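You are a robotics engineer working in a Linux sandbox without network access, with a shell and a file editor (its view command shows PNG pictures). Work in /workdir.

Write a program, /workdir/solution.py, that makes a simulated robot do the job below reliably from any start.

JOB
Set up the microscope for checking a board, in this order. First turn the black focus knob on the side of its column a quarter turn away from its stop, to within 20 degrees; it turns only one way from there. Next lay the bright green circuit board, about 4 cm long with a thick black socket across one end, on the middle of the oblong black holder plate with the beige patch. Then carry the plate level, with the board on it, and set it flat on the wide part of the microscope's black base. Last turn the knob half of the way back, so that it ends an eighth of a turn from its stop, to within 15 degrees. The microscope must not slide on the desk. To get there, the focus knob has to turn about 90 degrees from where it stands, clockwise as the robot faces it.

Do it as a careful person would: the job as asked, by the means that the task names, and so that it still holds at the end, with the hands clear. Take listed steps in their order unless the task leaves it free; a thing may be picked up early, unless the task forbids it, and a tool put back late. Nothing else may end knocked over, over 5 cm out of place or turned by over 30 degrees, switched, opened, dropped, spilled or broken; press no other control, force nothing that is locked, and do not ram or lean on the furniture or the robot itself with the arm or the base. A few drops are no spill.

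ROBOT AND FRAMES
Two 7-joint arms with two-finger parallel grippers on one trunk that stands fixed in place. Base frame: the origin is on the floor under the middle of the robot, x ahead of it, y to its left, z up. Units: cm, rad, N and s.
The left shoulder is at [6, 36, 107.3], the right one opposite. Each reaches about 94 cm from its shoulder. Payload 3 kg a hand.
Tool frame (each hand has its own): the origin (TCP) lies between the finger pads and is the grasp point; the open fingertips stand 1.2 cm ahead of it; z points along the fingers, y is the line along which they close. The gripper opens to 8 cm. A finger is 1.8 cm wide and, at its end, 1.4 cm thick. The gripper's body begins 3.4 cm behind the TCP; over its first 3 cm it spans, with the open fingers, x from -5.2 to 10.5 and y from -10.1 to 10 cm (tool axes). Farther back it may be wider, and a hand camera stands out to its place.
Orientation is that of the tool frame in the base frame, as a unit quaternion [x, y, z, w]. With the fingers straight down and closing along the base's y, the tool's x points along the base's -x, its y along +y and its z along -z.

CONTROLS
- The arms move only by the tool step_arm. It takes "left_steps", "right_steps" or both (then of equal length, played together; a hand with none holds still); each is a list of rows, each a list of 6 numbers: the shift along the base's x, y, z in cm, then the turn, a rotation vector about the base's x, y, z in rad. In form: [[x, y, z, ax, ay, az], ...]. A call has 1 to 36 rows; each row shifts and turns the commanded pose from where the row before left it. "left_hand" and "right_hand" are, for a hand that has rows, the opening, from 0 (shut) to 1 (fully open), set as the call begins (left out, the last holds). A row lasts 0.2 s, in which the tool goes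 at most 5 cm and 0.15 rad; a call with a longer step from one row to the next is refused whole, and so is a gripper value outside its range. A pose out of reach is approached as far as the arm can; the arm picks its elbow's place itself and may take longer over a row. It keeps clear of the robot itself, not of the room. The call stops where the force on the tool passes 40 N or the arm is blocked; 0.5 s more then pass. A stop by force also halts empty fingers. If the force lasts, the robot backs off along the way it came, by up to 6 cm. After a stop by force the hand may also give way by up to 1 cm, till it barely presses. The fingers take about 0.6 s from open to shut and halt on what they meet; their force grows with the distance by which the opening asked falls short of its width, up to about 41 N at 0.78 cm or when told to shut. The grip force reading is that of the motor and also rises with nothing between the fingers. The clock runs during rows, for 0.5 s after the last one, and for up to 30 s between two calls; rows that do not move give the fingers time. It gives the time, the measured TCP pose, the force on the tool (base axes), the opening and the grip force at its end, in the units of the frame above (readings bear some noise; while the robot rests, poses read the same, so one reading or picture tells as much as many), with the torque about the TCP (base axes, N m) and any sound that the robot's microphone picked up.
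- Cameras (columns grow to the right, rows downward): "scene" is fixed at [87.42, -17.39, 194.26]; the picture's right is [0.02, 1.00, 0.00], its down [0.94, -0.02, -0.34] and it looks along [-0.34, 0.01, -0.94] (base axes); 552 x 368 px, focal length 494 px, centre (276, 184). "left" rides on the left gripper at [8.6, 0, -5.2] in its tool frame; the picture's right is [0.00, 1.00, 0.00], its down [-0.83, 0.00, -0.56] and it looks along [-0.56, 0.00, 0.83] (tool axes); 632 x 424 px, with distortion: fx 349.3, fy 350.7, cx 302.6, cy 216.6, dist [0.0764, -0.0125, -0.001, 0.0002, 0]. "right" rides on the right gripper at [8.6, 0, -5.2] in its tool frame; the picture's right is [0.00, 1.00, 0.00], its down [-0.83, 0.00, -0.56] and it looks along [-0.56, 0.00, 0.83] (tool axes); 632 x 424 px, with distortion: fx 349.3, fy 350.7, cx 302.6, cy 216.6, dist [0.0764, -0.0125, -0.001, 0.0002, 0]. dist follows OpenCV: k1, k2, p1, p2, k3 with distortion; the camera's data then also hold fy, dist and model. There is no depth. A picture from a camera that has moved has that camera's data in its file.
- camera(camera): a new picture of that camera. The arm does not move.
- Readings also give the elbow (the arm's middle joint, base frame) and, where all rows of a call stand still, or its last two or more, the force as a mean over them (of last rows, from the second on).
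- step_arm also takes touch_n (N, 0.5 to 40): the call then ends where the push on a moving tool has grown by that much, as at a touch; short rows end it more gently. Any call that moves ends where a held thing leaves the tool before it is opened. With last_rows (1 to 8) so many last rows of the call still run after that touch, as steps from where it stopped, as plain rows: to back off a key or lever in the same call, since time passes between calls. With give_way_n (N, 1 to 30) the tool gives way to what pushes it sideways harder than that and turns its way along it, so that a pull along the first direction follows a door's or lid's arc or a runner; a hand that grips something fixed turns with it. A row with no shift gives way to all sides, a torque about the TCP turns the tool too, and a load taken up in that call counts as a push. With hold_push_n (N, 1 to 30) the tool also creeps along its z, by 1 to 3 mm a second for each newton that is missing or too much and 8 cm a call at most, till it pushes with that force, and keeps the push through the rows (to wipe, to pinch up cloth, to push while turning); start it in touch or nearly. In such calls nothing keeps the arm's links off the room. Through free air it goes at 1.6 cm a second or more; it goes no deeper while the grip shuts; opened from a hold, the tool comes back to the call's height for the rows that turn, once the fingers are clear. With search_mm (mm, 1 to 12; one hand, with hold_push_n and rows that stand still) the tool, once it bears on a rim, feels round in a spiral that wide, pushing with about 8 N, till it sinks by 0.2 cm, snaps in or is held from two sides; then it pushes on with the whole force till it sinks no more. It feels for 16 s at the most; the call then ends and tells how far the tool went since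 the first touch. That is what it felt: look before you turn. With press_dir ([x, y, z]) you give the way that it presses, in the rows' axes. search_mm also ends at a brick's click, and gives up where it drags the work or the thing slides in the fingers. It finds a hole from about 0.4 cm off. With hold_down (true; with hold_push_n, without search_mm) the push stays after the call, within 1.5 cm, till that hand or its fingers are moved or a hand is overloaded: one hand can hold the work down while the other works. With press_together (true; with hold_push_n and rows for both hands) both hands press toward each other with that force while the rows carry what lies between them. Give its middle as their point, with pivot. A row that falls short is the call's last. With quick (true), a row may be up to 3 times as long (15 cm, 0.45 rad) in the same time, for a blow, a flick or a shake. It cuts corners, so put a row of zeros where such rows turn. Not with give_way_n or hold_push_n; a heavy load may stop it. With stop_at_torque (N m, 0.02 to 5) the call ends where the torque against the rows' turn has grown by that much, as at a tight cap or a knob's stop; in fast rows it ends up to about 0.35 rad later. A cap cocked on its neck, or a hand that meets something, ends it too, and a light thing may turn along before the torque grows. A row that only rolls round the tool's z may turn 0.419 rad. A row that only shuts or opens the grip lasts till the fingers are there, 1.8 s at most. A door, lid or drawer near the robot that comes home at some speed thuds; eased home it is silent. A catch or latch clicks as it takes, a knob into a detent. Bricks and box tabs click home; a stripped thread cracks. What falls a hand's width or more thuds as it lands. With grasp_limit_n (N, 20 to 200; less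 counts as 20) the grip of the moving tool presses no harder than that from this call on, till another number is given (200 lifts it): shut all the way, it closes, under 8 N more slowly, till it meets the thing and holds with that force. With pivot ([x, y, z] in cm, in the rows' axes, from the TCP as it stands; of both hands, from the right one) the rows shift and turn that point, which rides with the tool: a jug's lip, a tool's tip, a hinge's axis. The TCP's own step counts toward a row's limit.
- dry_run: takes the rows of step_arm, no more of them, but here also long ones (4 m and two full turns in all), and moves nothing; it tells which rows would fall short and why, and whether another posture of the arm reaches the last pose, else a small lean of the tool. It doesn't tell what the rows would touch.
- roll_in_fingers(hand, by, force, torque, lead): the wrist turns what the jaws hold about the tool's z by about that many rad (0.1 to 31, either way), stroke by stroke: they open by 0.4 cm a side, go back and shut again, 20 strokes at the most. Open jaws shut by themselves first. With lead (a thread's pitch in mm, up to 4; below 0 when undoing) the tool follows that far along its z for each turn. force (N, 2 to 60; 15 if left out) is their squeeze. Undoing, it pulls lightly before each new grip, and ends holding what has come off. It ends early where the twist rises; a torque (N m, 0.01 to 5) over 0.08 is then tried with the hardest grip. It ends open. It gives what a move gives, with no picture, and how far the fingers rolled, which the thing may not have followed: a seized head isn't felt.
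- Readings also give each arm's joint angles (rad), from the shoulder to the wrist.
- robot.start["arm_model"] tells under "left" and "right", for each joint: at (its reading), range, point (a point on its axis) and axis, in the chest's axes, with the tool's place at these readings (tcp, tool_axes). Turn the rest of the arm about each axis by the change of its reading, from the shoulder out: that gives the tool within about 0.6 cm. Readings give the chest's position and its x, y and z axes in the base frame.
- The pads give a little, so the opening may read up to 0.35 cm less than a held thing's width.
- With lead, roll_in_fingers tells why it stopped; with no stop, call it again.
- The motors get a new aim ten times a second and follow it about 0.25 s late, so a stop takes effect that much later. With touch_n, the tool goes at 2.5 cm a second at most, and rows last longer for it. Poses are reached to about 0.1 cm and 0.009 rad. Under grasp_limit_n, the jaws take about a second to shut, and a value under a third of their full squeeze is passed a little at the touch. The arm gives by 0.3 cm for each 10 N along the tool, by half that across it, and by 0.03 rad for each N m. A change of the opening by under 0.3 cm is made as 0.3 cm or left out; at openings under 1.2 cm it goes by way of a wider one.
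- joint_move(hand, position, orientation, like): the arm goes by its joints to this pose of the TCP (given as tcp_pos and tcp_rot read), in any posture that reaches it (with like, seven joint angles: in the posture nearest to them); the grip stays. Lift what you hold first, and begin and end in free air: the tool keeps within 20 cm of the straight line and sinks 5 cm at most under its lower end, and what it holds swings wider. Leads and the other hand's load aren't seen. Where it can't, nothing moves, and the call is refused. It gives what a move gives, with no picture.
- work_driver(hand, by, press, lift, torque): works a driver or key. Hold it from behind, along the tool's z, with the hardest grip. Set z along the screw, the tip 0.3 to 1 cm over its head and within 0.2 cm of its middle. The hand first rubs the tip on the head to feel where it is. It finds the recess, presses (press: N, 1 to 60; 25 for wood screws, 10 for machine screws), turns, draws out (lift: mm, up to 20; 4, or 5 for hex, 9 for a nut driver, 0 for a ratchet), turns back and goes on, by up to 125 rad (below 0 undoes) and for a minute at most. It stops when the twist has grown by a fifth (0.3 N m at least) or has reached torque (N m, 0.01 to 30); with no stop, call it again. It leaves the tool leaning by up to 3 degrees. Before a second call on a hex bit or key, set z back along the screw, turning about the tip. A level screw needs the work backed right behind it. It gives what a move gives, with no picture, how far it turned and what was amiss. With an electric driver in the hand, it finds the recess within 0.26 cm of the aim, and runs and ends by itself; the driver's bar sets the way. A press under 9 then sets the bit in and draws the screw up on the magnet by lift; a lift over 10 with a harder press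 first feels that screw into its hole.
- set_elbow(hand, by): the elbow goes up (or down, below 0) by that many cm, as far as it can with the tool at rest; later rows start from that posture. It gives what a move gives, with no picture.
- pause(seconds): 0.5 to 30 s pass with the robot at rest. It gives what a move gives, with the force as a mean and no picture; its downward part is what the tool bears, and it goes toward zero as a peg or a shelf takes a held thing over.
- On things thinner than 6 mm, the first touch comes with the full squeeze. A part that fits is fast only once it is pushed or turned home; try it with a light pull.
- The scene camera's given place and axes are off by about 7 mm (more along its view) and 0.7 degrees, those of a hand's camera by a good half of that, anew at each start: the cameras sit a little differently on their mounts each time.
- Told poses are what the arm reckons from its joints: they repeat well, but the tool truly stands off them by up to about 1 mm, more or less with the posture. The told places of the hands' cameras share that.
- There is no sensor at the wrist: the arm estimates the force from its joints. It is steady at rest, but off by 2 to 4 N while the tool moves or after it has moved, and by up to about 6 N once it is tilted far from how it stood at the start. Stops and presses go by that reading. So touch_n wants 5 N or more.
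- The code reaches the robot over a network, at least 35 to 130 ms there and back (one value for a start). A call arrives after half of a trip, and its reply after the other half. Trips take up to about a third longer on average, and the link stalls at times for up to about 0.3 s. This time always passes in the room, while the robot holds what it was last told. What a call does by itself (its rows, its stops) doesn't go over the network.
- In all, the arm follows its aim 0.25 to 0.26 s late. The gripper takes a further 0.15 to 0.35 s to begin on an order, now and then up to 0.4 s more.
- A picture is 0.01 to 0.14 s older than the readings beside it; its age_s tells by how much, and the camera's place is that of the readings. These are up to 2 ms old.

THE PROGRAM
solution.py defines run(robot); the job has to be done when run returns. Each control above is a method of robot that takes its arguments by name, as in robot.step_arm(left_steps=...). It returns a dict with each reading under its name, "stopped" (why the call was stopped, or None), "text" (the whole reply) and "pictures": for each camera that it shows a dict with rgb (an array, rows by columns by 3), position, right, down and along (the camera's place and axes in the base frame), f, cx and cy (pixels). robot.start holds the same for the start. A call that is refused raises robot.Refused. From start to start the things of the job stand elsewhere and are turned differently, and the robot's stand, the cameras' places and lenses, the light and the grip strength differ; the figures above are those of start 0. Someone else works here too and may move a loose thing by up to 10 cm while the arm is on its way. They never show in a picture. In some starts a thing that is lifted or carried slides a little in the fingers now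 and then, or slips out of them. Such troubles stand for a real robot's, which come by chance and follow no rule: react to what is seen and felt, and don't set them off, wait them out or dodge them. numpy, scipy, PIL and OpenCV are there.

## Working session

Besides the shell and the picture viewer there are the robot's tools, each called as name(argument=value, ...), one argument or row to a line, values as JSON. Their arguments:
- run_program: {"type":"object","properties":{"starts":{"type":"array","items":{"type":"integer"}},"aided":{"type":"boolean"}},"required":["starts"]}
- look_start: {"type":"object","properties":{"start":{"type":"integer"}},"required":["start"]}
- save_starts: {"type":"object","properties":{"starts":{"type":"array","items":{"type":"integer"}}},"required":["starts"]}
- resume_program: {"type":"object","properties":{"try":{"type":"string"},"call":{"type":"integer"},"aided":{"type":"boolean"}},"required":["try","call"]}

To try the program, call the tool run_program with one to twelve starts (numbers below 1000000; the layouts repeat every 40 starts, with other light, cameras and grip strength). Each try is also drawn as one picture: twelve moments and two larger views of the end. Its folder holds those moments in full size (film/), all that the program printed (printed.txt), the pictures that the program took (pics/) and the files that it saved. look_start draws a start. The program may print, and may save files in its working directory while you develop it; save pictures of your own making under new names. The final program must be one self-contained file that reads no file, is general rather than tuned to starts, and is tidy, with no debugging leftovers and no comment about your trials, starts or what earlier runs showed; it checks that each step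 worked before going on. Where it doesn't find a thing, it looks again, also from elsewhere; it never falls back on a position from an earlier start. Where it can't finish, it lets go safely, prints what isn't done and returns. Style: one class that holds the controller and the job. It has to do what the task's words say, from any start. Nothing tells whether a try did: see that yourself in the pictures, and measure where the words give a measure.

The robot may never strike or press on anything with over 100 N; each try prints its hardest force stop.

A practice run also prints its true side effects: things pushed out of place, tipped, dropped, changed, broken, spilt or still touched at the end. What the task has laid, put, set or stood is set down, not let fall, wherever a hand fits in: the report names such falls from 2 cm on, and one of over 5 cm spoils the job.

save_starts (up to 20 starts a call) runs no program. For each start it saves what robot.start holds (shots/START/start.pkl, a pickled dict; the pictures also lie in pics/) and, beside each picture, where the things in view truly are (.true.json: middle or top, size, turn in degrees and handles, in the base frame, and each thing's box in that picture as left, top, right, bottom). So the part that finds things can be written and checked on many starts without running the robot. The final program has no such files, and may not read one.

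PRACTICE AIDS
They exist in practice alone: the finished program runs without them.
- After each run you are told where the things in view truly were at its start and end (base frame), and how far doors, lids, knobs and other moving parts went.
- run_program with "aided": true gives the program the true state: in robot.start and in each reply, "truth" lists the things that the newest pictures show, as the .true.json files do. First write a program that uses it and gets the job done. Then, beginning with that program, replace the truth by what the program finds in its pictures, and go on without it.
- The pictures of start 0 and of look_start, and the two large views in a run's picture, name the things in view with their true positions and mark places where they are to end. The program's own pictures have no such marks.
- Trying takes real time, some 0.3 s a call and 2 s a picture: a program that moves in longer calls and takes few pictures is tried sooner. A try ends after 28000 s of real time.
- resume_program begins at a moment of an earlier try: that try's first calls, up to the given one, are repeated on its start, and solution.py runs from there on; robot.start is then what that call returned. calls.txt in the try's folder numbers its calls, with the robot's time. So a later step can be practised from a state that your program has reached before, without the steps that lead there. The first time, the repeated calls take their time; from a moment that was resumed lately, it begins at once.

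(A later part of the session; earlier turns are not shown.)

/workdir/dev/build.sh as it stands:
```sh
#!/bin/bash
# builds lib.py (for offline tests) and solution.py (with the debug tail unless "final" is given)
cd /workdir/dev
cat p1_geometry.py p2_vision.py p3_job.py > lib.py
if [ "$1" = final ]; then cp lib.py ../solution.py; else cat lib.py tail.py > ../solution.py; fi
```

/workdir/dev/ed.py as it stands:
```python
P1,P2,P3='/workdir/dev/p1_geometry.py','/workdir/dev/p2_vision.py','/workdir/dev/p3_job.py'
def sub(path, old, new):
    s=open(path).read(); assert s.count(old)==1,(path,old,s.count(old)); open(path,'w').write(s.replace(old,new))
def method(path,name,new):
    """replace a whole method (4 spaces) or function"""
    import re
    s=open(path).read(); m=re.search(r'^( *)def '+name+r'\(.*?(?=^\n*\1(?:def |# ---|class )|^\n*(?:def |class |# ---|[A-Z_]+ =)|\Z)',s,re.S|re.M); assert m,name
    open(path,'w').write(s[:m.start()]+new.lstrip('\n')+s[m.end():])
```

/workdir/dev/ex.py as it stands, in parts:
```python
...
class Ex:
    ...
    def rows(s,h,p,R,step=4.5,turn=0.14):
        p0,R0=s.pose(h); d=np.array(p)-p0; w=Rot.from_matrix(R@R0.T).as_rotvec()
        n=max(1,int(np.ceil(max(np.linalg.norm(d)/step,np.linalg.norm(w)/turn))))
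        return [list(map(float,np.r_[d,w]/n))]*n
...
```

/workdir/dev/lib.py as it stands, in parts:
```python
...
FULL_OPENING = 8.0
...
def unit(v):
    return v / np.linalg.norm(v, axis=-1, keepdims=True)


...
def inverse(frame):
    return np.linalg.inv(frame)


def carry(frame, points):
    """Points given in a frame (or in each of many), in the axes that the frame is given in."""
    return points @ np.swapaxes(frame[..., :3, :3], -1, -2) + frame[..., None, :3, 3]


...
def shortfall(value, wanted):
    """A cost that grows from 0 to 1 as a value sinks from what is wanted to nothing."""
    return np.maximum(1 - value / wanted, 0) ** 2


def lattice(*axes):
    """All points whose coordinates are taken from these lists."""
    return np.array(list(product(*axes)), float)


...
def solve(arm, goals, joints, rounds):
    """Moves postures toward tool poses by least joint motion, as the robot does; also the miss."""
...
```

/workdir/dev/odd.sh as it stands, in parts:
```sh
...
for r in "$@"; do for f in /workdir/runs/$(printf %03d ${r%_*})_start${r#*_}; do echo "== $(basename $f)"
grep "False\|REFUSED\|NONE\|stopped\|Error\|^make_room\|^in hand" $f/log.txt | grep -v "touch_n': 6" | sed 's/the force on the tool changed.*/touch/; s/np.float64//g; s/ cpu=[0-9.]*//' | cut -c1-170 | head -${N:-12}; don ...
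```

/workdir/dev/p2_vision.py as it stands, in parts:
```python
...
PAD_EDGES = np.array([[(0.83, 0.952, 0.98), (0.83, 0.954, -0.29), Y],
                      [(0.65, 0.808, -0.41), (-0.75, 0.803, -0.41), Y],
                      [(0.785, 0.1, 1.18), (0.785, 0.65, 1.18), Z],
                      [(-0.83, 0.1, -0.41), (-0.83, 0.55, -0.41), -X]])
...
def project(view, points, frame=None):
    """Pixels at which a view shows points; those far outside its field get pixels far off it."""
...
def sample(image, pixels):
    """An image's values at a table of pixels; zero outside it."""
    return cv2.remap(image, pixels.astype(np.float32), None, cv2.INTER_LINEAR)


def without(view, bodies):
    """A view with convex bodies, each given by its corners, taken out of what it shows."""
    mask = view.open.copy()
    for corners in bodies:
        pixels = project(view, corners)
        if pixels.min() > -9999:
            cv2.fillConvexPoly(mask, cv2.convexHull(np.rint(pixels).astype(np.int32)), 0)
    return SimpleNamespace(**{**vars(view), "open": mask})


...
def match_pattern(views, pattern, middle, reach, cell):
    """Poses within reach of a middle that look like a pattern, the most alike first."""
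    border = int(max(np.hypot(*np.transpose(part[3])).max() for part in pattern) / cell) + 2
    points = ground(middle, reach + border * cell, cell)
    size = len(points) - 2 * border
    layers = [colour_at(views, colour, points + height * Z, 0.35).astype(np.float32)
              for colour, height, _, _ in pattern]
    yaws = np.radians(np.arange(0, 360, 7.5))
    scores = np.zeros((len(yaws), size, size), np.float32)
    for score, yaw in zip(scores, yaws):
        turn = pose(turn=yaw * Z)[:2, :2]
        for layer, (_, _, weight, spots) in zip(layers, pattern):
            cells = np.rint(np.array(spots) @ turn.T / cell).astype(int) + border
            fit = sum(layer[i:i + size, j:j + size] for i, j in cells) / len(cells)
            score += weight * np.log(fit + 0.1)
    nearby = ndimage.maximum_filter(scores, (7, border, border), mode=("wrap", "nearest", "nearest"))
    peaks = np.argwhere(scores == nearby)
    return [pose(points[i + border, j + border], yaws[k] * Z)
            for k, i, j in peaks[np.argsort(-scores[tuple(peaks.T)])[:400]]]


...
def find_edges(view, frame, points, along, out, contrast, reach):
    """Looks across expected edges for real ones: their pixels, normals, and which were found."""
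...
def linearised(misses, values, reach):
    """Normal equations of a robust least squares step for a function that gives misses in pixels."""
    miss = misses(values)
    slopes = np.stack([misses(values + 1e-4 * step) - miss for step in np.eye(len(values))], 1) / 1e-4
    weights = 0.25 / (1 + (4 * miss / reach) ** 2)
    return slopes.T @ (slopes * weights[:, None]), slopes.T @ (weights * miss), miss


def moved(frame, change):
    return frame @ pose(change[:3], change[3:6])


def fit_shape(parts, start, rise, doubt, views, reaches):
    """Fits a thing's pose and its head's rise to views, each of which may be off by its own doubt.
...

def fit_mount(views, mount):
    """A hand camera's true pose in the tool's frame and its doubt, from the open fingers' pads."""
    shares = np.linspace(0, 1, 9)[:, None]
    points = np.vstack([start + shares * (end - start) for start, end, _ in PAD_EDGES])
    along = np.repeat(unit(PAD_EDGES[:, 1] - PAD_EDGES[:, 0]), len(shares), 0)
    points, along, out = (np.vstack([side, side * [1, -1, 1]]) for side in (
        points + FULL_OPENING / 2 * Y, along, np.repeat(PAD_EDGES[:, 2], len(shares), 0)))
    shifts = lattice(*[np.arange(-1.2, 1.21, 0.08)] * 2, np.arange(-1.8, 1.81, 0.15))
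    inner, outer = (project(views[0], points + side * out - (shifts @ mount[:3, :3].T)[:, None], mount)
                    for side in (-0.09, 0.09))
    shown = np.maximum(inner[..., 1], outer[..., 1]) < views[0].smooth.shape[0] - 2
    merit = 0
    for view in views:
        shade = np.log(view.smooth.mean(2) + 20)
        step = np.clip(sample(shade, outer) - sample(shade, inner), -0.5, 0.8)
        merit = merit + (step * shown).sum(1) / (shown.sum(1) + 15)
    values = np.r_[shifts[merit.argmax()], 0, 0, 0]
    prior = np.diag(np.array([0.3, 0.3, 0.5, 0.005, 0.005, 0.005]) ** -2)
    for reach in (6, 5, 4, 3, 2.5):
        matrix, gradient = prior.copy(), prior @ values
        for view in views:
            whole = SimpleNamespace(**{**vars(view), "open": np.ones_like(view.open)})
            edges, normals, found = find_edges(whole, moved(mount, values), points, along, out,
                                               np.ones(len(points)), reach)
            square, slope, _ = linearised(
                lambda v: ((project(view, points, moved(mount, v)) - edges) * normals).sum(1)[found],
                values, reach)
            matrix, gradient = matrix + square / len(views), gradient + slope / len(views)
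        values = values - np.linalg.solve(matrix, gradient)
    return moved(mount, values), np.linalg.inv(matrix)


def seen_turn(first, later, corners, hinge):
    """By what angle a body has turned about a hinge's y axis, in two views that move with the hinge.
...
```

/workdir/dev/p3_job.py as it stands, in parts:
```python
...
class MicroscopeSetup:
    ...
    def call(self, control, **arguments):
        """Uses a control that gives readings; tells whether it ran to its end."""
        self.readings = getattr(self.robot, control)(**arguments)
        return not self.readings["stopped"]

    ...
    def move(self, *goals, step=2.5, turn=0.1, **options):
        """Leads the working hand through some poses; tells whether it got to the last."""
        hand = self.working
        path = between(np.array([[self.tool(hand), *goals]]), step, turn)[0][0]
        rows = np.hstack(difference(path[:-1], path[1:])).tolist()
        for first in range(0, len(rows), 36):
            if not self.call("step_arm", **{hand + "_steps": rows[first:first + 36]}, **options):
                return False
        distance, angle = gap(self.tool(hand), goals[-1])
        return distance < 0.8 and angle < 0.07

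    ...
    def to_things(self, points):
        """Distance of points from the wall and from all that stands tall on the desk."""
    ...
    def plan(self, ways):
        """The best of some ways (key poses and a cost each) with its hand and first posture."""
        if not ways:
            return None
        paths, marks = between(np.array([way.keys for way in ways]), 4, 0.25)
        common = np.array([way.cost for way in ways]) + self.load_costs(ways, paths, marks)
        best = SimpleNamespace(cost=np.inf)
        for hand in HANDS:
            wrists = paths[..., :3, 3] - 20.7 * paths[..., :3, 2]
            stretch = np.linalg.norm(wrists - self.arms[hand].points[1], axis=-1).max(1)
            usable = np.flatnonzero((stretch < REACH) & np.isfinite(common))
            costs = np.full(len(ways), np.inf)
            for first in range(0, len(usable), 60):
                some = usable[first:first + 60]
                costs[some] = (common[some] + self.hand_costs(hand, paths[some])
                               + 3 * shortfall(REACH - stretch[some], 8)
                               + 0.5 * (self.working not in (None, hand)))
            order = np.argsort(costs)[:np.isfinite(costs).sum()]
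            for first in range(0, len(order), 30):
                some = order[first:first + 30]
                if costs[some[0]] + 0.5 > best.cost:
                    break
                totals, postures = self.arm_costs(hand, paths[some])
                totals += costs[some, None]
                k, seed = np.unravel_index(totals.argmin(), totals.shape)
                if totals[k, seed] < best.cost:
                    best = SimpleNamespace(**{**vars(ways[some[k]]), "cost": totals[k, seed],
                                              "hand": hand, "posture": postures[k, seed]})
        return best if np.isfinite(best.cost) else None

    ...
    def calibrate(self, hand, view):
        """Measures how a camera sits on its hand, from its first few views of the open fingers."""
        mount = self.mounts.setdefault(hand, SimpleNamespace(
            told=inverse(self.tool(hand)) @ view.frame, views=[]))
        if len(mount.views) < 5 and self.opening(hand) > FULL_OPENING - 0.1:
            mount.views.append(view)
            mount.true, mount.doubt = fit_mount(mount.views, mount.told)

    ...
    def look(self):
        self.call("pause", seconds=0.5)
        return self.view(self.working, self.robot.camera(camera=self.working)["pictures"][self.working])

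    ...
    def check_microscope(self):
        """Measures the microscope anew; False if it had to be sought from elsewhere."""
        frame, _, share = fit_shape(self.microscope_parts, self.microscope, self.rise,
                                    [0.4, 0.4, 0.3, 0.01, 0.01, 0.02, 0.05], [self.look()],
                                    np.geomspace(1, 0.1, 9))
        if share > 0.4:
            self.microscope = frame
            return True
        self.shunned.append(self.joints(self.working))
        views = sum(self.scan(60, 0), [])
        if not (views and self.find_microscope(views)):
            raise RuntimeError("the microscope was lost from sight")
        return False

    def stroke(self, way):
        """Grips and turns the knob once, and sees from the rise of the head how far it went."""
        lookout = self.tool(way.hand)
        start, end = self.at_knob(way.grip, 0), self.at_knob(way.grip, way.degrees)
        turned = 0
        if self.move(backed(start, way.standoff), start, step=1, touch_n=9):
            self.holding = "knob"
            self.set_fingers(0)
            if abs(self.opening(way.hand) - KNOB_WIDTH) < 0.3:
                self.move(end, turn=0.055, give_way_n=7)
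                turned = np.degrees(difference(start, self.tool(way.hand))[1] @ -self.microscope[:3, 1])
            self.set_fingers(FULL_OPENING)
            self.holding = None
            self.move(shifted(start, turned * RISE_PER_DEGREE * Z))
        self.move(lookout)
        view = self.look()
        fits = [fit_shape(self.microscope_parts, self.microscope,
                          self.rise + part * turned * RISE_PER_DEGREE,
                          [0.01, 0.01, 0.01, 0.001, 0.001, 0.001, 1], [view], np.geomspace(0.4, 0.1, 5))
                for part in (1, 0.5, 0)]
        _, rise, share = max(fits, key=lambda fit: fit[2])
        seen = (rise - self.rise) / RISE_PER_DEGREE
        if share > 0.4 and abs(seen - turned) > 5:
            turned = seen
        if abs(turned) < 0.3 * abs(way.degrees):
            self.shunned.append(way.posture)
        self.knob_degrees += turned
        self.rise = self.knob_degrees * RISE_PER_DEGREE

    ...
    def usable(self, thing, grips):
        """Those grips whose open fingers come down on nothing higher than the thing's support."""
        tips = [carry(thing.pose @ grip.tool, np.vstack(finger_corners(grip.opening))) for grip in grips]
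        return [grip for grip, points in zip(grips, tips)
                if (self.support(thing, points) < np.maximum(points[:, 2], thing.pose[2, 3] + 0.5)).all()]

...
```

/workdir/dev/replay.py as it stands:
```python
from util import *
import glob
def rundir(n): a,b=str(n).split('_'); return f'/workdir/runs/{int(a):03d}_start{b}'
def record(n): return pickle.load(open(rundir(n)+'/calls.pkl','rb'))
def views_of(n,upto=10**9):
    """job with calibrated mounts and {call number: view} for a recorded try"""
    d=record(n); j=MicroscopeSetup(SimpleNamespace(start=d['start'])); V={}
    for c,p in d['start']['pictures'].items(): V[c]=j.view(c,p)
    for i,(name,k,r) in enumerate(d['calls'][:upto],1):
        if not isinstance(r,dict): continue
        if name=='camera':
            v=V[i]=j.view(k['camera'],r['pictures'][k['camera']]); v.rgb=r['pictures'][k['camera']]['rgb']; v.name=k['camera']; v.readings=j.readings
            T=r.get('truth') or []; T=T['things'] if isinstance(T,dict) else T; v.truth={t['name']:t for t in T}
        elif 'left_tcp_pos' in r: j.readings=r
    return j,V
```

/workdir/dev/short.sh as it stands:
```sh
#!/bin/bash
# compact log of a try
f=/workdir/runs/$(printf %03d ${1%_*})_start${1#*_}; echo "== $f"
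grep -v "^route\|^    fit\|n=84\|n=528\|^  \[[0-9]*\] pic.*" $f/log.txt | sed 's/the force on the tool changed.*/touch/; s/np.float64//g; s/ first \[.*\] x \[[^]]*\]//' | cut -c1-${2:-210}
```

View /workdir/pics/v.png

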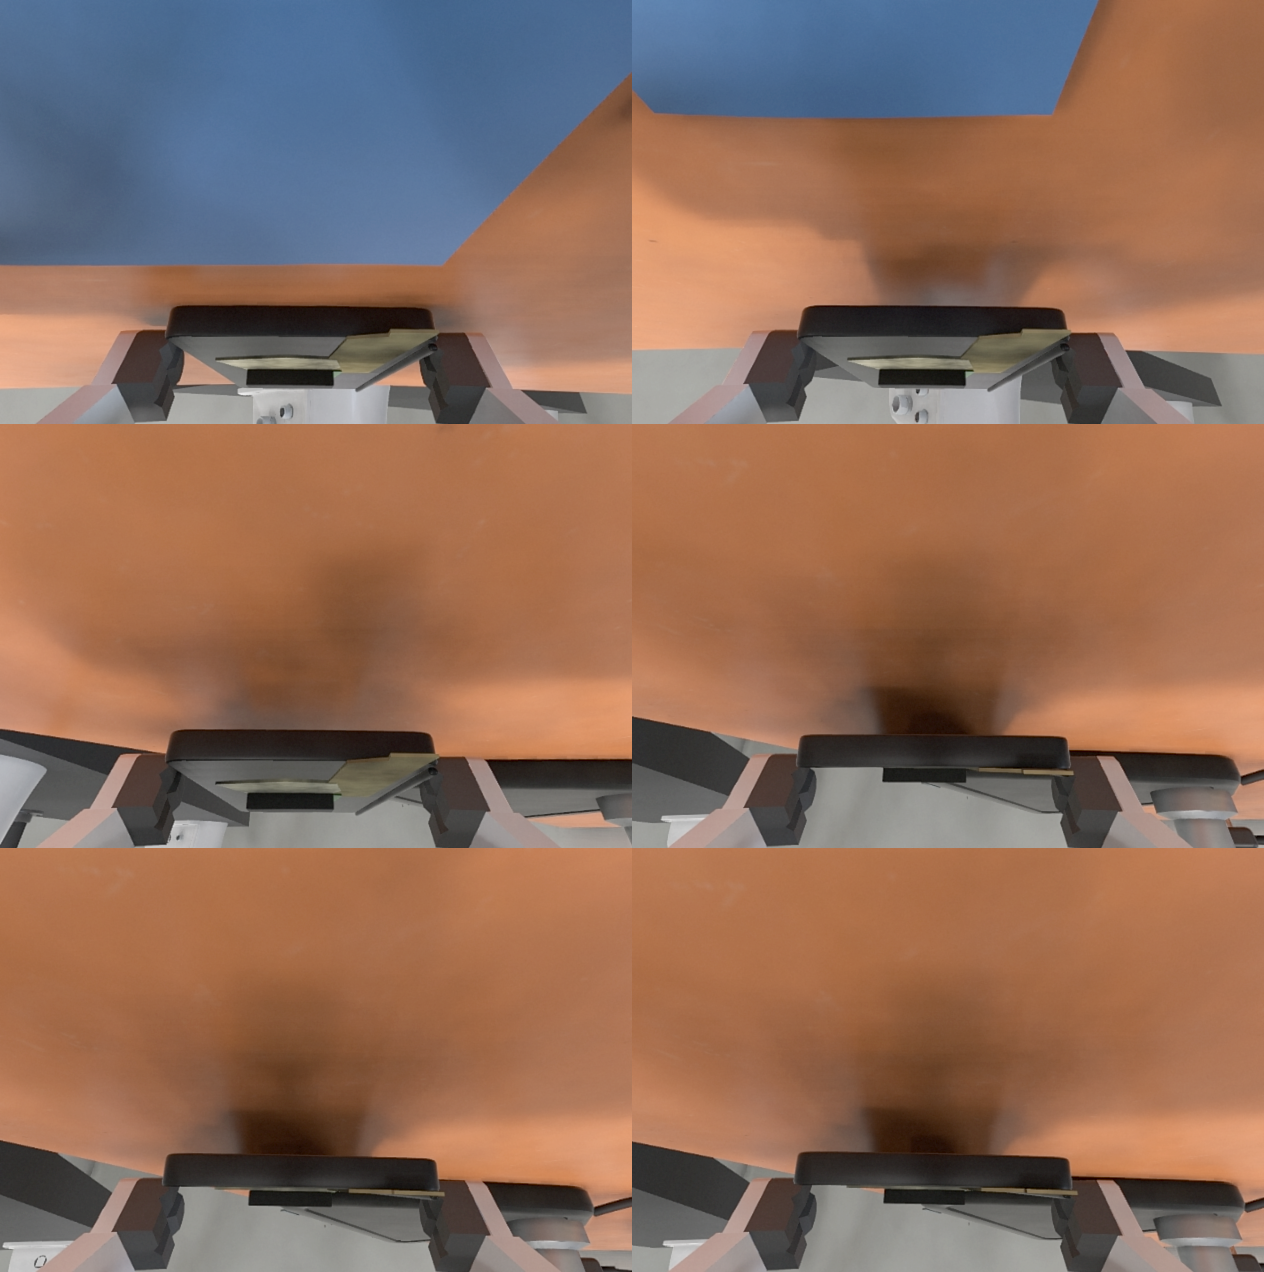

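```bash
cd /workdir/dev && ./short.sh 12_18 260 | sed -n '28,60p'; ./short.sh 12_3 200 | tail -4;  ./short.sh 12_12 200 | tail -3; grep -A3 "^stroke" ../runs/012_start3/log.txt | head; grep "fit n=15" ../runs/012_start{3,12}/log.txt | tail -22 | cut -c1-170
```

```text
sag 0.0
  [108] stopped step_arm {'touch_n': 10} stopped in row 9 (left hand): the held thing left the tool; the commanded pose is now the measured one
in hand sag None
locate [115] t=184 cpu=0.4 holder plate True (66.42,-1.96,76.07|-130.2 t0.8)
locate [115] t=184 cpu=0.2 circuit board True (65.17,-1.50,76.86|136.5 t0.2)
take_back [115] t=184 cpu=0.6 False holder plate 2
plan [115] t=184 cpu=0.4 n=96 left cost 1.38 q [ 0.53  0.63  0.03  1.67 -0.03  0.85 -0.18] width 3.12 route (65.17,-1.50,78.80|136.5 t0.0) (66.58,-2.08,78.80|139.8 t0.0) (66.58,-2.08,76.83|139.8 t0.8)
locate [122] t=194 cpu=0.3 circuit board True (66.08,-0.97,76.93|142.4 t0.5)
locate [125] t=196 cpu=0.3 circuit board True (66.08,-0.96,77.11|142.7 t2.2)
  [127] stopped step_arm {'touch_n': 6} stopped in row 15 (left hand): touch
touch_down [127] t=202 cpu=0.0 0.97 of 1.70 tcp [64.62 -0.   78.45]
take [129] t=205 cpu=0.6 circuit board True width 3.1
locate [132] t=208 cpu=0.5 holder plate True (66.56,-1.08,76.14|-132.1 t1.2)
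  [135] stopped step_arm {'touch_n': 6} stopped in row 10 (left hand): touch
touch_down [135] t=213 cpu=0.0 0.70 of 1.60 tcp [65.48 -0.09 78.43]
locate [140] t=220 cpu=0.4 holder plate True (66.74,-1.09,76.11|-132.2 t1.1)
locate [140] t=220 cpu=0.2 circuit board True (66.51,-0.90,76.85|138.6 t0.1)
plan [140] t=220 cpu=0.6 n=810 left cost 4.78 q [ 0.12  1.01  0.34  1.07  0.11  1.28 -2.01] width 7.15 route (66.74,-1.09,79.26|-132.2 t0.0) (69.42,-7.11,79.26|-111.4 t0.0) (72.11,-13.14,79.26|-90.5 t0.0) (71.04,-20.13,79.26|-90.5 t0.0) (71.04,-20.13,77.56|-90
locate [148] t=230 cpu=0.4 holder plate True (67.01,-1.00,76.06|-132.5 t0.7)
locate [148] t=230 cpu=0.3 circuit board True (66.51,-1.07,76.84|136.8 t0.5)
locate [151] t=233 cpu=0.4 holder plate True (67.06,-0.87,75.97|-132.8 t0.1)
  [153] stopped step_arm {'touch_n': 6} stopped in row 15 (left hand): touch
touch_down [153] t=239 cpu=0.0 1.04 of 1.60 tcp [71.07  3.44 77.49]
take [155] t=242 cpu=1.1 holder plate True width 7.16
sag 0.0
sag 0.0
sag 0.0
sag 0.0
  [171] stopped step_arm {'touch_n': 6} stopped in row 12 (left hand): touch
touch_down [171] t=262 cpu=0.0 0.71 of 1.60 tcp [ 71.12 -14.38  79.23]
locate [176] t=269 cpu=0.4 holder plate True (71.03,-20.40,77.60|-89.8 t0.3)
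locate [176] t=269 cpu=0.2 circuit board True (70.72,-20.64,78.37|-179.8 t0.3)
plan [176] t=269 cpu=0.5 n=1056 right cost 3.18 q [ 0.59  0.97  0.1   1.04 -1.33  1.66 -3.12] deg -45 standoff 10.0 lean -30
locate [103] t=168 cpu=0.2 circuit board True (63.03,-16.68,78.29|79.7 t1.2)
plan [103] t=168 cpu=0.3 n=1056 left cost 1.10 q [ 0.25  0.82  0.14  1.39  1.6   1.15 -0.13] deg -45 standoff 10.0 lean 15
stroke [117] t=194 cpu=0.5 knob 38.7 scope (72.73,-20.25,76.05|167.2 t0.3)
stroke [129] t=213 cpu=0.5 knob 44.8 scope (72.73,-20.28,76.04|167.1 t0.3)
locate [258] t=389 cpu=0.2 circuit board True (65.75,-13.55,78.22|175.5 t0.6)
plan [258] t=389 cpu=0.3 n=1056 left cost 0.82 q [ 0.24  0.73  0.1   1.53  1.71  1.09 -0.2 ] deg -45 standoff 10.0 lean 15
stroke [272] t=416 cpu=0.4 knob 40.0 scope (75.73,-15.83,76.00|175.1 t0.1)
stroke [42] t=76 cpu=0.4 knob 89.6 scope (72.66,-20.21,75.98|167.0 t0.1)
plan [42] t=76 cpu=0.2 n=96 left cost 1.81 q [ 0.28  0.29 -0.05  2.26  0.03  0.59  0.18] first [58.59 23.66 87.27] z [ 0.  0. -1.] x [-1.    0.03 -0.  ] width 3.12 route (60.31,23.69,78.87|178.2 t0.0) (71.36,15.20,78.87|130.2 t0.0) (71.36,15.20,76.72|130.2 t0.7)
route [42] t=76 cpu=0.1 left 5 segments
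  [51] pic left truth: [('focus k', [73.6, -16.1, 97.5], 89.1, None), ('green t', [60.5, 23.8, 76.3], 177.0, 0), ('black b', [71.7, 15.3, 76.5], 130.0, 0)]
--
stroke [117] t=194 cpu=0.5 knob 38.7 scope (72.73,-20.25,76.05|167.2 t0.3)
plan [117] t=194 cpu=0.2 n=528 left cost 0.75 q [ 0.22  0.85  0.18  1.42  1.66  1.16 -0.46] first [73.41 -5.67 97.33] z [ 0.03 -1.   -0.06] x [-0.97 -0.04  0.25] deg 6 standoff 10.0 lean 15
route [117] t=194 cpu=0.0 left 1 segments
  [121] pic left truth: [('focus k', [73.6, -16.1, 96.7], 44.2, None), ('green t', [63.1, -16.6, 78.8], 79.0, 1), ('black b', [63.2, -17.0, 78.1], 77.0, 0)]
--
../runs/012_start3/log.txt:    fit n=15 (72.66,-20.21,75.98|167.0 t0.1) -> (72.66,-20.21,75.98|167.0 t0.1) rise 1.49->1.498 share 0.84 
../runs/012_start3/log.txt:    fit n=15 (72.66,-20.21,75.98|167.0 t0.1) -> (72.66,-20.21,75.98|167.0 t0.1) rise 0.75->1.205 share 0.54 
../runs/012_start3/log.txt:    fit n=15 (72.66,-20.21,75.98|167.0 t0.1) -> (72.66,-20.21,75.98|167.0 t0.1) rise 0.00->0.241 share 0.44 
../runs/012_start3/log.txt:    fit n=15 (72.66,-20.21,75.98|167.0 t0.1) -> (72.73,-20.25,76.05|167.2 t0.3) rise 1.49->1.436 share 0.84 
../runs/012_start3/log.txt:    fit n=15 (72.73,-20.25,76.05|167.2 t0.3) -> (72.73,-20.25,76.05|167.2 t0.2) rise 0.75->0.645 share 0.84 
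../runs/012_start3/log.txt:    fit n=15 (72.73,-20.25,76.05|167.2 t0.3) -> (72.73,-20.25,76.05|167.2 t0.2) rise 1.12->0.649 share 0.84 
../runs/012_start3/log.txt:    fit n=15 (72.73,-20.25,76.05|167.2 t0.3) -> (72.73,-20.25,76.05|167.2 t0.2) rise 1.49->0.988 share 0.49 
../runs/012_start3/log.txt:    fit n=15 (72.73,-20.25,76.05|167.2 t0.3) -> (72.73,-20.28,76.04|167.1 t0.3) rise 0.65->0.667 share 0.83 
../runs/012_start3/log.txt:    fit n=15 (72.73,-20.28,76.04|167.1 t0.3) -> (72.73,-20.28,76.04|167.1 t0.3) rise 0.75->0.786 share 0.82 
../runs/012_start3/log.txt:    fit n=15 (72.73,-20.28,76.04|167.1 t0.3) -> (72.73,-20.28,76.04|167.1 t0.3) rise 0.70->0.786 share 0.82 
../runs/012_start3/log.txt:    fit n=15 (72.73,-20.28,76.04|167.1 t0.3) -> (72.73,-20.28,76.04|167.1 t0.3) rise 0.65->0.785 share 0.82 
../runs/012_start12/log.txt:    fit n=15 (77.00,-15.00,76.00|180.0 t0.0) -> (75.56,-15.59,75.69|175.8 t0.5) rise 0.00->0.000 share 0.85 
../runs/012_start12/log.txt:    fit n=15 (62.00,-20.00,76.00|45.0 t0.0) -> (64.05,-20.63,75.38|51.9 t2.2) rise 0.00->-0.001 share 0.28 
../runs/012_start12/log.txt:    fit n=15 (62.00,-10.00,76.00|-52.5 t0.0) -> (63.73,-8.91,75.76|-55.0 t4.3) rise 0.00->0.000 share 0.17 
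../runs/012_start12/log.txt:    fit n=15 (75.56,-15.59,75.69|175.8 t0.5) -> (75.69,-15.63,75.89|175.2 t0.5) rise 0.00->0.015 share 0.87 
../runs/012_start12/log.txt:    fit n=15 (75.69,-15.63,75.89|175.2 t0.5) -> (75.69,-15.63,75.89|175.2 t0.5) rise 1.50->1.522 share 0.86 
../runs/012_start12/log.txt:    fit n=15 (75.69,-15.63,75.89|175.2 t0.5) -> (75.69,-15.63,75.89|175.2 t0.5) rise 0.75->1.417 share 0.56 
../runs/012_start12/log.txt:    fit n=15 (75.69,-15.63,75.89|175.2 t0.5) -> (75.69,-15.63,75.89|175.2 t0.5) rise 0.00->0.143 share 0.43 
../runs/012_start12/log.txt:    fit n=15 (75.69,-15.63,75.89|175.2 t0.5) -> (75.73,-15.83,76.00|175.1 t0.1) rise 1.50->1.447 share 0.79 
../runs/012_start12/log.txt:    fit n=15 (75.73,-15.83,76.00|175.1 t0.1) -> (75.73,-15.83,76.00|175.1 t0.1) rise 0.76->0.666 share 0.81 
../runs/012_start12/log.txt:    fit n=15 (75.73,-15.83,76.00|175.1 t0.1) -> (75.73,-15.83,76.00|175.1 t0.1) rise 1.13->0.667 share 0.81 
../runs/012_start12/log.txt:    fit n=15 (75.73,-15.83,76.00|175.1 t0.1) -> (75.73,-15.83,76.00|175.1 t0.2) rise 1.50->1.579 share 0.43 
```

```bash
cd /workdir/dev && cp p2_vision.py p2_vision.v2 && cp p3_job.py p3_job.v2 && python3 - <<'EOF'
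from ed import *
# ---- memory
method(P2,'fit_mount','''
def fit_mount(views, mount):
    """A hand camera's true pose in the tool's frame and its doubt, from the open fingers' pads."""
    shares = np.linspace(0, 1, 9)[:, None]
    points = np.vstack([start + shares * (end - start) for start, end, _ in PAD_EDGES])
    along = np.repeat(unit(PAD_EDGES[:, 1] - PAD_EDGES[:, 0]), len(shares), 0)
    points, along, out = (np.vstack([side, side * [1, -1, 1]]) for side in (
        points + FULL_OPENING / 2 * Y, along, np.repeat(PAD_EDGES[:, 2], len(shares), 0)))
    shades = [np.log(view.smooth.mean(2) + 20) for view in views]

    def merits(shifts):
        seen = points - (shifts @ mount[:3, :3].T)[:, None]
        inner, outer = (project(views[0], seen + side * out, mount) for side in (-0.09, 0.09))
        shown = np.maximum(inner[..., 1], outer[..., 1]) < len(shades[0]) - 2
        steps = sum(np.clip(sample(shade, outer) - sample(shade, inner), -0.5, 0.8) for shade in shades)
        return (steps * shown).sum(1) / (shown.sum(1) + 15)

    shifts = lattice(*[np.arange(-1.2, 1.21, 0.08)] * 2, np.arange(-1.8, 1.81, 0.15))
    best = np.concatenate([merits(some) for some in np.array_split(shifts, 30)]).argmax()
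    values = np.r_[shifts[best], 0, 0, 0]
    prior = np.diag(np.array([0.3, 0.3, 0.5, 0.005, 0.005, 0.005]) ** -2)
    for reach in (6, 5, 4, 3, 2.5):
        matrix, gradient = prior.copy(), prior @ values
        for view in views:
            edges, normals, found = find_edges(view, moved(mount, values), points, along, out,
                                               np.ones(len(points)), reach)
            square, slope, _ = linearised(
                lambda v: ((project(view, points, moved(mount, v)) - edges) * normals).sum(1)[found],
                values, reach)
            matrix, gradient = matrix + square / len(views), gradient + slope / len(views)
        values = values - np.linalg.solve(matrix, gradient)
    return moved(mount, values), np.linalg.inv(matrix)
''')
sub(P2,'''def without(view, bodies):''','''def altered(record, **changes):
    return SimpleNamespace(**{**vars(record), **changes})


def without(view, bodies):''')
sub(P2,'''SimpleNamespace(**{**vars(view), "open": mask})''','''altered(view, open=mask)''')
sub(P3,"mount.views.append(view)","mount.views.append(altered(view, colours=None))")
sub(P3,'''                    best = SimpleNamespace(**{**vars(ways[some[k]]), "cost": totals[k, seed],
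                                              "hand": hand, "posture": postures[k, seed]})''',
'''                    best = altered(ways[some[k]], cost=totals[k, seed], hand=hand,
                                   posture=postures[k, seed])''')
sub(P2,'''    scores = np.zeros((len(yaws), size, size), np.float32)
    for score, yaw in zip(scores, yaws):
''','''    scores = np.random.default_rng(0).random((len(yaws), size, size), np.float32)
    scores /= 1000      # to break ties
    for score, yaw in zip(scores, yaws):
''')
sub(P3,'''        common = np.array([way.cost for way in ways]) + self.load_costs(ways, paths, marks)
''','''        common = np.array([way.cost for way in ways], float)
        if hasattr(ways[0], "load"):
            laden, loads = paths[:, marks[2]:marks[-2] + 1], np.array([way.load for way in ways])
            for some in batches(np.arange(len(ways)), 200):
                common[some] += self.load_costs(carry(laden[some], loads[some, None]))
''')
sub(P3,'''            for first in range(0, len(usable), 60):
                some = usable[first:first + 60]
''','''            for some in batches(usable, 60):
''')
sub(P3,'''            order = np.argsort(costs)[:np.isfinite(costs).sum()]
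            for first in range(0, len(order), 30):
                some = order[first:first + 30]
''','''            for some in batches(np.argsort(costs)[:np.isfinite(costs).sum()], 30):
''')
sub(P3,'''        for first in range(0, len(rows), 36):
            if not self.call("step_arm", **{hand + "_steps": rows[first:first + 36]}, **options):
''','''        for some in batches(rows, 36):
            if not self.call("step_arm", **{hand + "_steps": some}, **options):
''')
method(P3,'load_costs','''
    def load_costs(self, points):
        """Costs for paths on which a load's points come near other things or leave the desk top."""
        clear = self.to_things(points).min((1, 2))
        inside = self.desk_half - np.abs(carry(inverse(self.desk), points.mean(2))[..., :2])
        costs = 3 * shortfall(clear, 3) + 3 * shortfall(np.maximum(inside.min((1, 2)), -2), 5)
        return np.where(clear < 0.6, np.inf, costs)
''')
sub(P1,'''def lattice(*axes):''','''def batches(items, size):
    return [items[first:first + size] for first in range(0, len(items), size)]


def lattice(*axes):''')
# ---- knob
sub(P3,'''        frame, _, share = fit_shape(self.microscope_parts, self.microscope, self.rise,
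                                    [0.4, 0.4, 0.3, 0.01, 0.01, 0.02, 0.05], [self.look()],
                                    np.geomspace(1, 0.1, 9))
        if share > 0.4:
            self.microscope = frame
''','''        frame, rise, share = fit_shape(self.microscope_parts, self.microscope, self.rise,
                                       [0.4, 0.4, 0.3, 0.01, 0.01, 0.02, 0.05], [self.look()],
                                       np.geomspace(1, 0.1, 9))
        if share > 0.4:
            self.microscope, self.rise = frame, rise
''')
sub(P3,"abs(seen - turned) > 5","abs(seen - turned) > 6")
EOF
./build.sh; OMP_NUM_THREADS=1 timeout 550 python3 mem.py ../runs/012_start2; cat ev.py
```

```text
after load 103
locate 31 before 265 peak 379 after 257
stereo_points 31 before 264 peak 442 after 298
stereo_points 31 before 298 peak 446 after 300
stereo_points 31 before 300 peak 447 after 302
clutter_distances 31 before 297 peak 368 after 323
The microscope is set up.
end 235
"""evaluate locate on recorded views: python ev.py 'glob' -> ev.pkl rows"""
from replay import *
import os,multiprocessing as mp
def tp(t,h):
    P=true_thing(t); P[2,3]=t['centre'][2]-h; return P
def scope(T):
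    P=true_scope(T); return P
def one(run):
    j,V=views_of(run); s=int(run.split('_')[1])%40; T0=truth(s)
    j.desk,j.desk_half=fit_desk([V[c] for c in('scene','left','right')],76); j.microscope=true_scope(T0); j.desk_height=75.87; j.microscope[2,3]=75.87; rows=[]
    for k,v in V.items():
        if not isinstance(k,int): continue
        T=v.truth; j.rise=(T.get('focus knob',{}).get('now',90))/60
        tr={}
        if 'black board holder' in T: tr['p']=tp(T['black board holder'],0.5)
        if 'green test board' in T: tr['b']=tp(T['green test board'],0.37)
        for key,th in (('p',j.plate),('b',j.board)):
            if key not in tr: continue
            P=tr[key]; vv=j.without_microscope(v)
            if sample(vv.open,project(v,carry(P,lattice([-.5,.5],[-.5,.5],[.5])*[*th.half,1])[None])).mean()<0.9: continue
            j.plate.pose=tr.get('p'); j.board.pose=tr.get('b')
            held=abs(P[2,3]-j.support(th,P[:3,3])[0])>0.6
            if held: continue
            eye=(inverse(P)@v.frame)[:3,3]; d=np.linalg.norm(eye); el=np.degrees(np.arcsin(eye[2]/d))
            where='base' if j.on_base(P[:3,3]) else 'plate' if key=='b' and P[2,3]>76.4 else 'desk'
            w=[without(vv,[carry(j.board.pose,j.board.corners)])] if key=='p' and j.board.pose is not None else [vv]
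            pat=th.pattern
            F,_,sh=fit_shape(th.parts,P,0,[1,1,.15,.02,.02,.2,1],w,np.geomspace(1,.1,9)); lk=likeness(w,pat,F)
            fl=P@pose([-0.55 if key=='b' else 0,0,0],np.pi*Z); F2,_,sh2=fit_shape(th.parts,fl,0,[1,1,.15,.02,.02,.2,1],w,np.geomspace(1,.1,9)); lk2=likeness(w,pat,F2)
            th.pose=None; ok=j.locate(th,[v],P[:3,3]*[1,1,0]+[2,-3,j.support(th,P[:3,3])[0]],12)
            e=(inverse(P)@th.pose) if ok else None
            rows.append(dict(run=run,k=k,key=key,where=where,d=d,el=el,sh=sh,lk=lk,sh2=sh2,lk2=lk2,ok=bool(ok),err=e[:3,3] if ok else np.full(3,np.nan),yaw=np.degrees(heading(e)) if ok else np.nan))
    return rows
def report(R):
    for key,where,near in product('pb',('desk','plate','base'),(0,1,2)):
        r=[x for x in R if x['key']==key and x['where']==where and (0 if x['d']>35 else 1 if x['el']>25 else 2)==near]
        if not r: continue
        g=lambda n: np.array([x[n] for x in r]); q=lambda a: '%.2f/%.2f/%.2f'%tuple(np.percentile(a,[0,10,50])); Q=lambda a: '%.2f/%.2f'%tuple(np.percentile(a,[50,100]))
        ok=g('ok'); bad=ok&((np.linalg.norm(g('err')[:,:2],axis=1)>1.3)|(np.abs(g('yaw'))>10)); good=ok&~bad
        print(key,where,['far','near','graze'][near],len(r),'sh',q(g('sh')),'lk',q(g('lk')),'flip sh',Q(g('sh2')),'lk',Q(g('lk2')),'| miss',(~ok).sum(),'wrong',bad.sum(),'err',g('err')[good].mean(0),'sd',g('err')[good].std(0),'yaw %.1f'%g('yaw')[good].std(),[(x['run'],x['k']) for x,b in zip(r,~good) if b][:3])
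if __name__=='__main__':
    runs=[os.path.basename(os.path.dirname(f)).replace('_start','_').lstrip('0') for g in sys.argv[1:] for f in sorted(glob.glob(f'/workdir/runs/{g}/calls.pkl'))]
    with mp.Pool(2) as p: R=sum(p.map(one,runs,1),[])
    pickle.dump(R,open('ev.pkl','wb')); report(R)
```

```bash
cd /workdir/dev && for r in 1:56:72 6:60:94 16:84:100; do IFS=: read s a b <<<"$r"; echo "== $s"; grep "pic \|^locate\|^take\|^touch" ../runs/012_start$s/log.txt | awk -v a=$a -v b=$b '{match($0,/\[[0-9]+\]/); n=substr($0,RSTART+1,RLENGTH-2)+0; if(n>=a&&n<=b) print}' | sed "s/('focus k[^)]*), //; s/ cpu=[0-9.]*//" | cut -c1-150; done
```

```text
== 1
  [67] pic left truth: [('green t', [68.8, 26.4, 76.3], -159.0, 0), ('black b', [66.4, 14.9, 76.5], 149.0, 0)]
locate [67] t=111 circuit board True (68.82,26.45,75.73|-158.6 t0.3)
  [70] pic left truth: [('green t', [73.4, 23.0, 76.3], -155.0, 0), ('black b', [66.4, 14.9, 76.5], 149.0, 0)]
locate [70] t=114 circuit board True (73.21,22.93,75.84|-154.2 t0.1)
take [71] t=116 circuit board False width 4.91
== 6
  [64] pic right truth: [('green t', [42.4, 0.7, 77.2], 179.0, 1), ('black b', [42.8, 0.8, 76.5], 179.0, 0)]
locate [64] t=110 holder plate True (42.61,0.87,76.06|179.5 t1.3)
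locate [64] t=110 circuit board True (42.39,0.77,76.75|-179.9 t0.3)
  [77] pic left truth: [('green t', [42.4, 0.7, 77.2], 179.0, 1), ('black b', [42.8, 0.8, 76.5], 179.0, 0)]
locate [77] t=132 holder plate True (43.14,0.86,75.93|179.1 t0.5)
locate [77] t=132 circuit board True (42.18,0.78,76.64|178.9 t1.5)
  [80] pic left truth: [('green t', [42.4, 0.7, 77.2], 179.0, 1), ('black b', [42.8, 0.8, 76.5], 179.0, 0)]
locate [80] t=135 holder plate True (43.33,0.88,75.96|179.0 t0.4)
take [81] t=137 holder plate False width 8.01
  [87] pic left truth: [('green t', [42.4, 0.7, 77.2], 179.0, 1), ('black b', [42.8, 0.8, 76.5], 179.0, 0)]
locate [87] t=144 circuit board True (42.43,0.73,76.68|179.6 t0.2)
  [90] pic left truth: [('green t', [42.4, 0.7, 77.2], 179.0, 1), ('black b', [42.8, 0.8, 76.5], 179.0, 0)]
locate [90] t=146 circuit board True (42.31,0.74,76.60|178.9 t1.9)
touch_down [92] t=152 0.74 of 1.70 tcp [40.61  0.63 78.23]
take [93] t=153 circuit board False width 4.89
== 16
touch_down [84] t=137 0.75 of 1.60 tcp [67.99 22.79 78.32]
  [89] pic left truth: [('green t', [66.6, 23.1, 77.2], -9.0, 1), ('black b', [65.9, 23.3, 76.5], -99.0, 0)]
locate [89] t=144 holder plate True (66.07,23.19,76.34|-99.9 t1.0)
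locate [89] t=144 circuit board True (66.54,22.96,76.84|-9.4 t0.2)
  [95] pic left truth: [('green t', [66.6, 23.1, 77.2], -9.0, 1), ('black b', [65.9, 23.3, 76.5], -99.0, 0)]
locate [95] t=153 holder plate True (65.76,23.50,75.96|-99.8 t0.7)
locate [95] t=153 circuit board True (66.32,22.57,76.70|-9.6 t0.3)
  [98] pic left truth: [('green t', [66.6, 23.1, 77.2], -9.0, 1), ('black b', [65.9, 23.3, 76.5], -99.0, 0)]
locate [98] t=156 holder plate True (65.79,23.67,76.03|-99.9 t0.2)
take [99] t=158 holder plate False width 8.0
```

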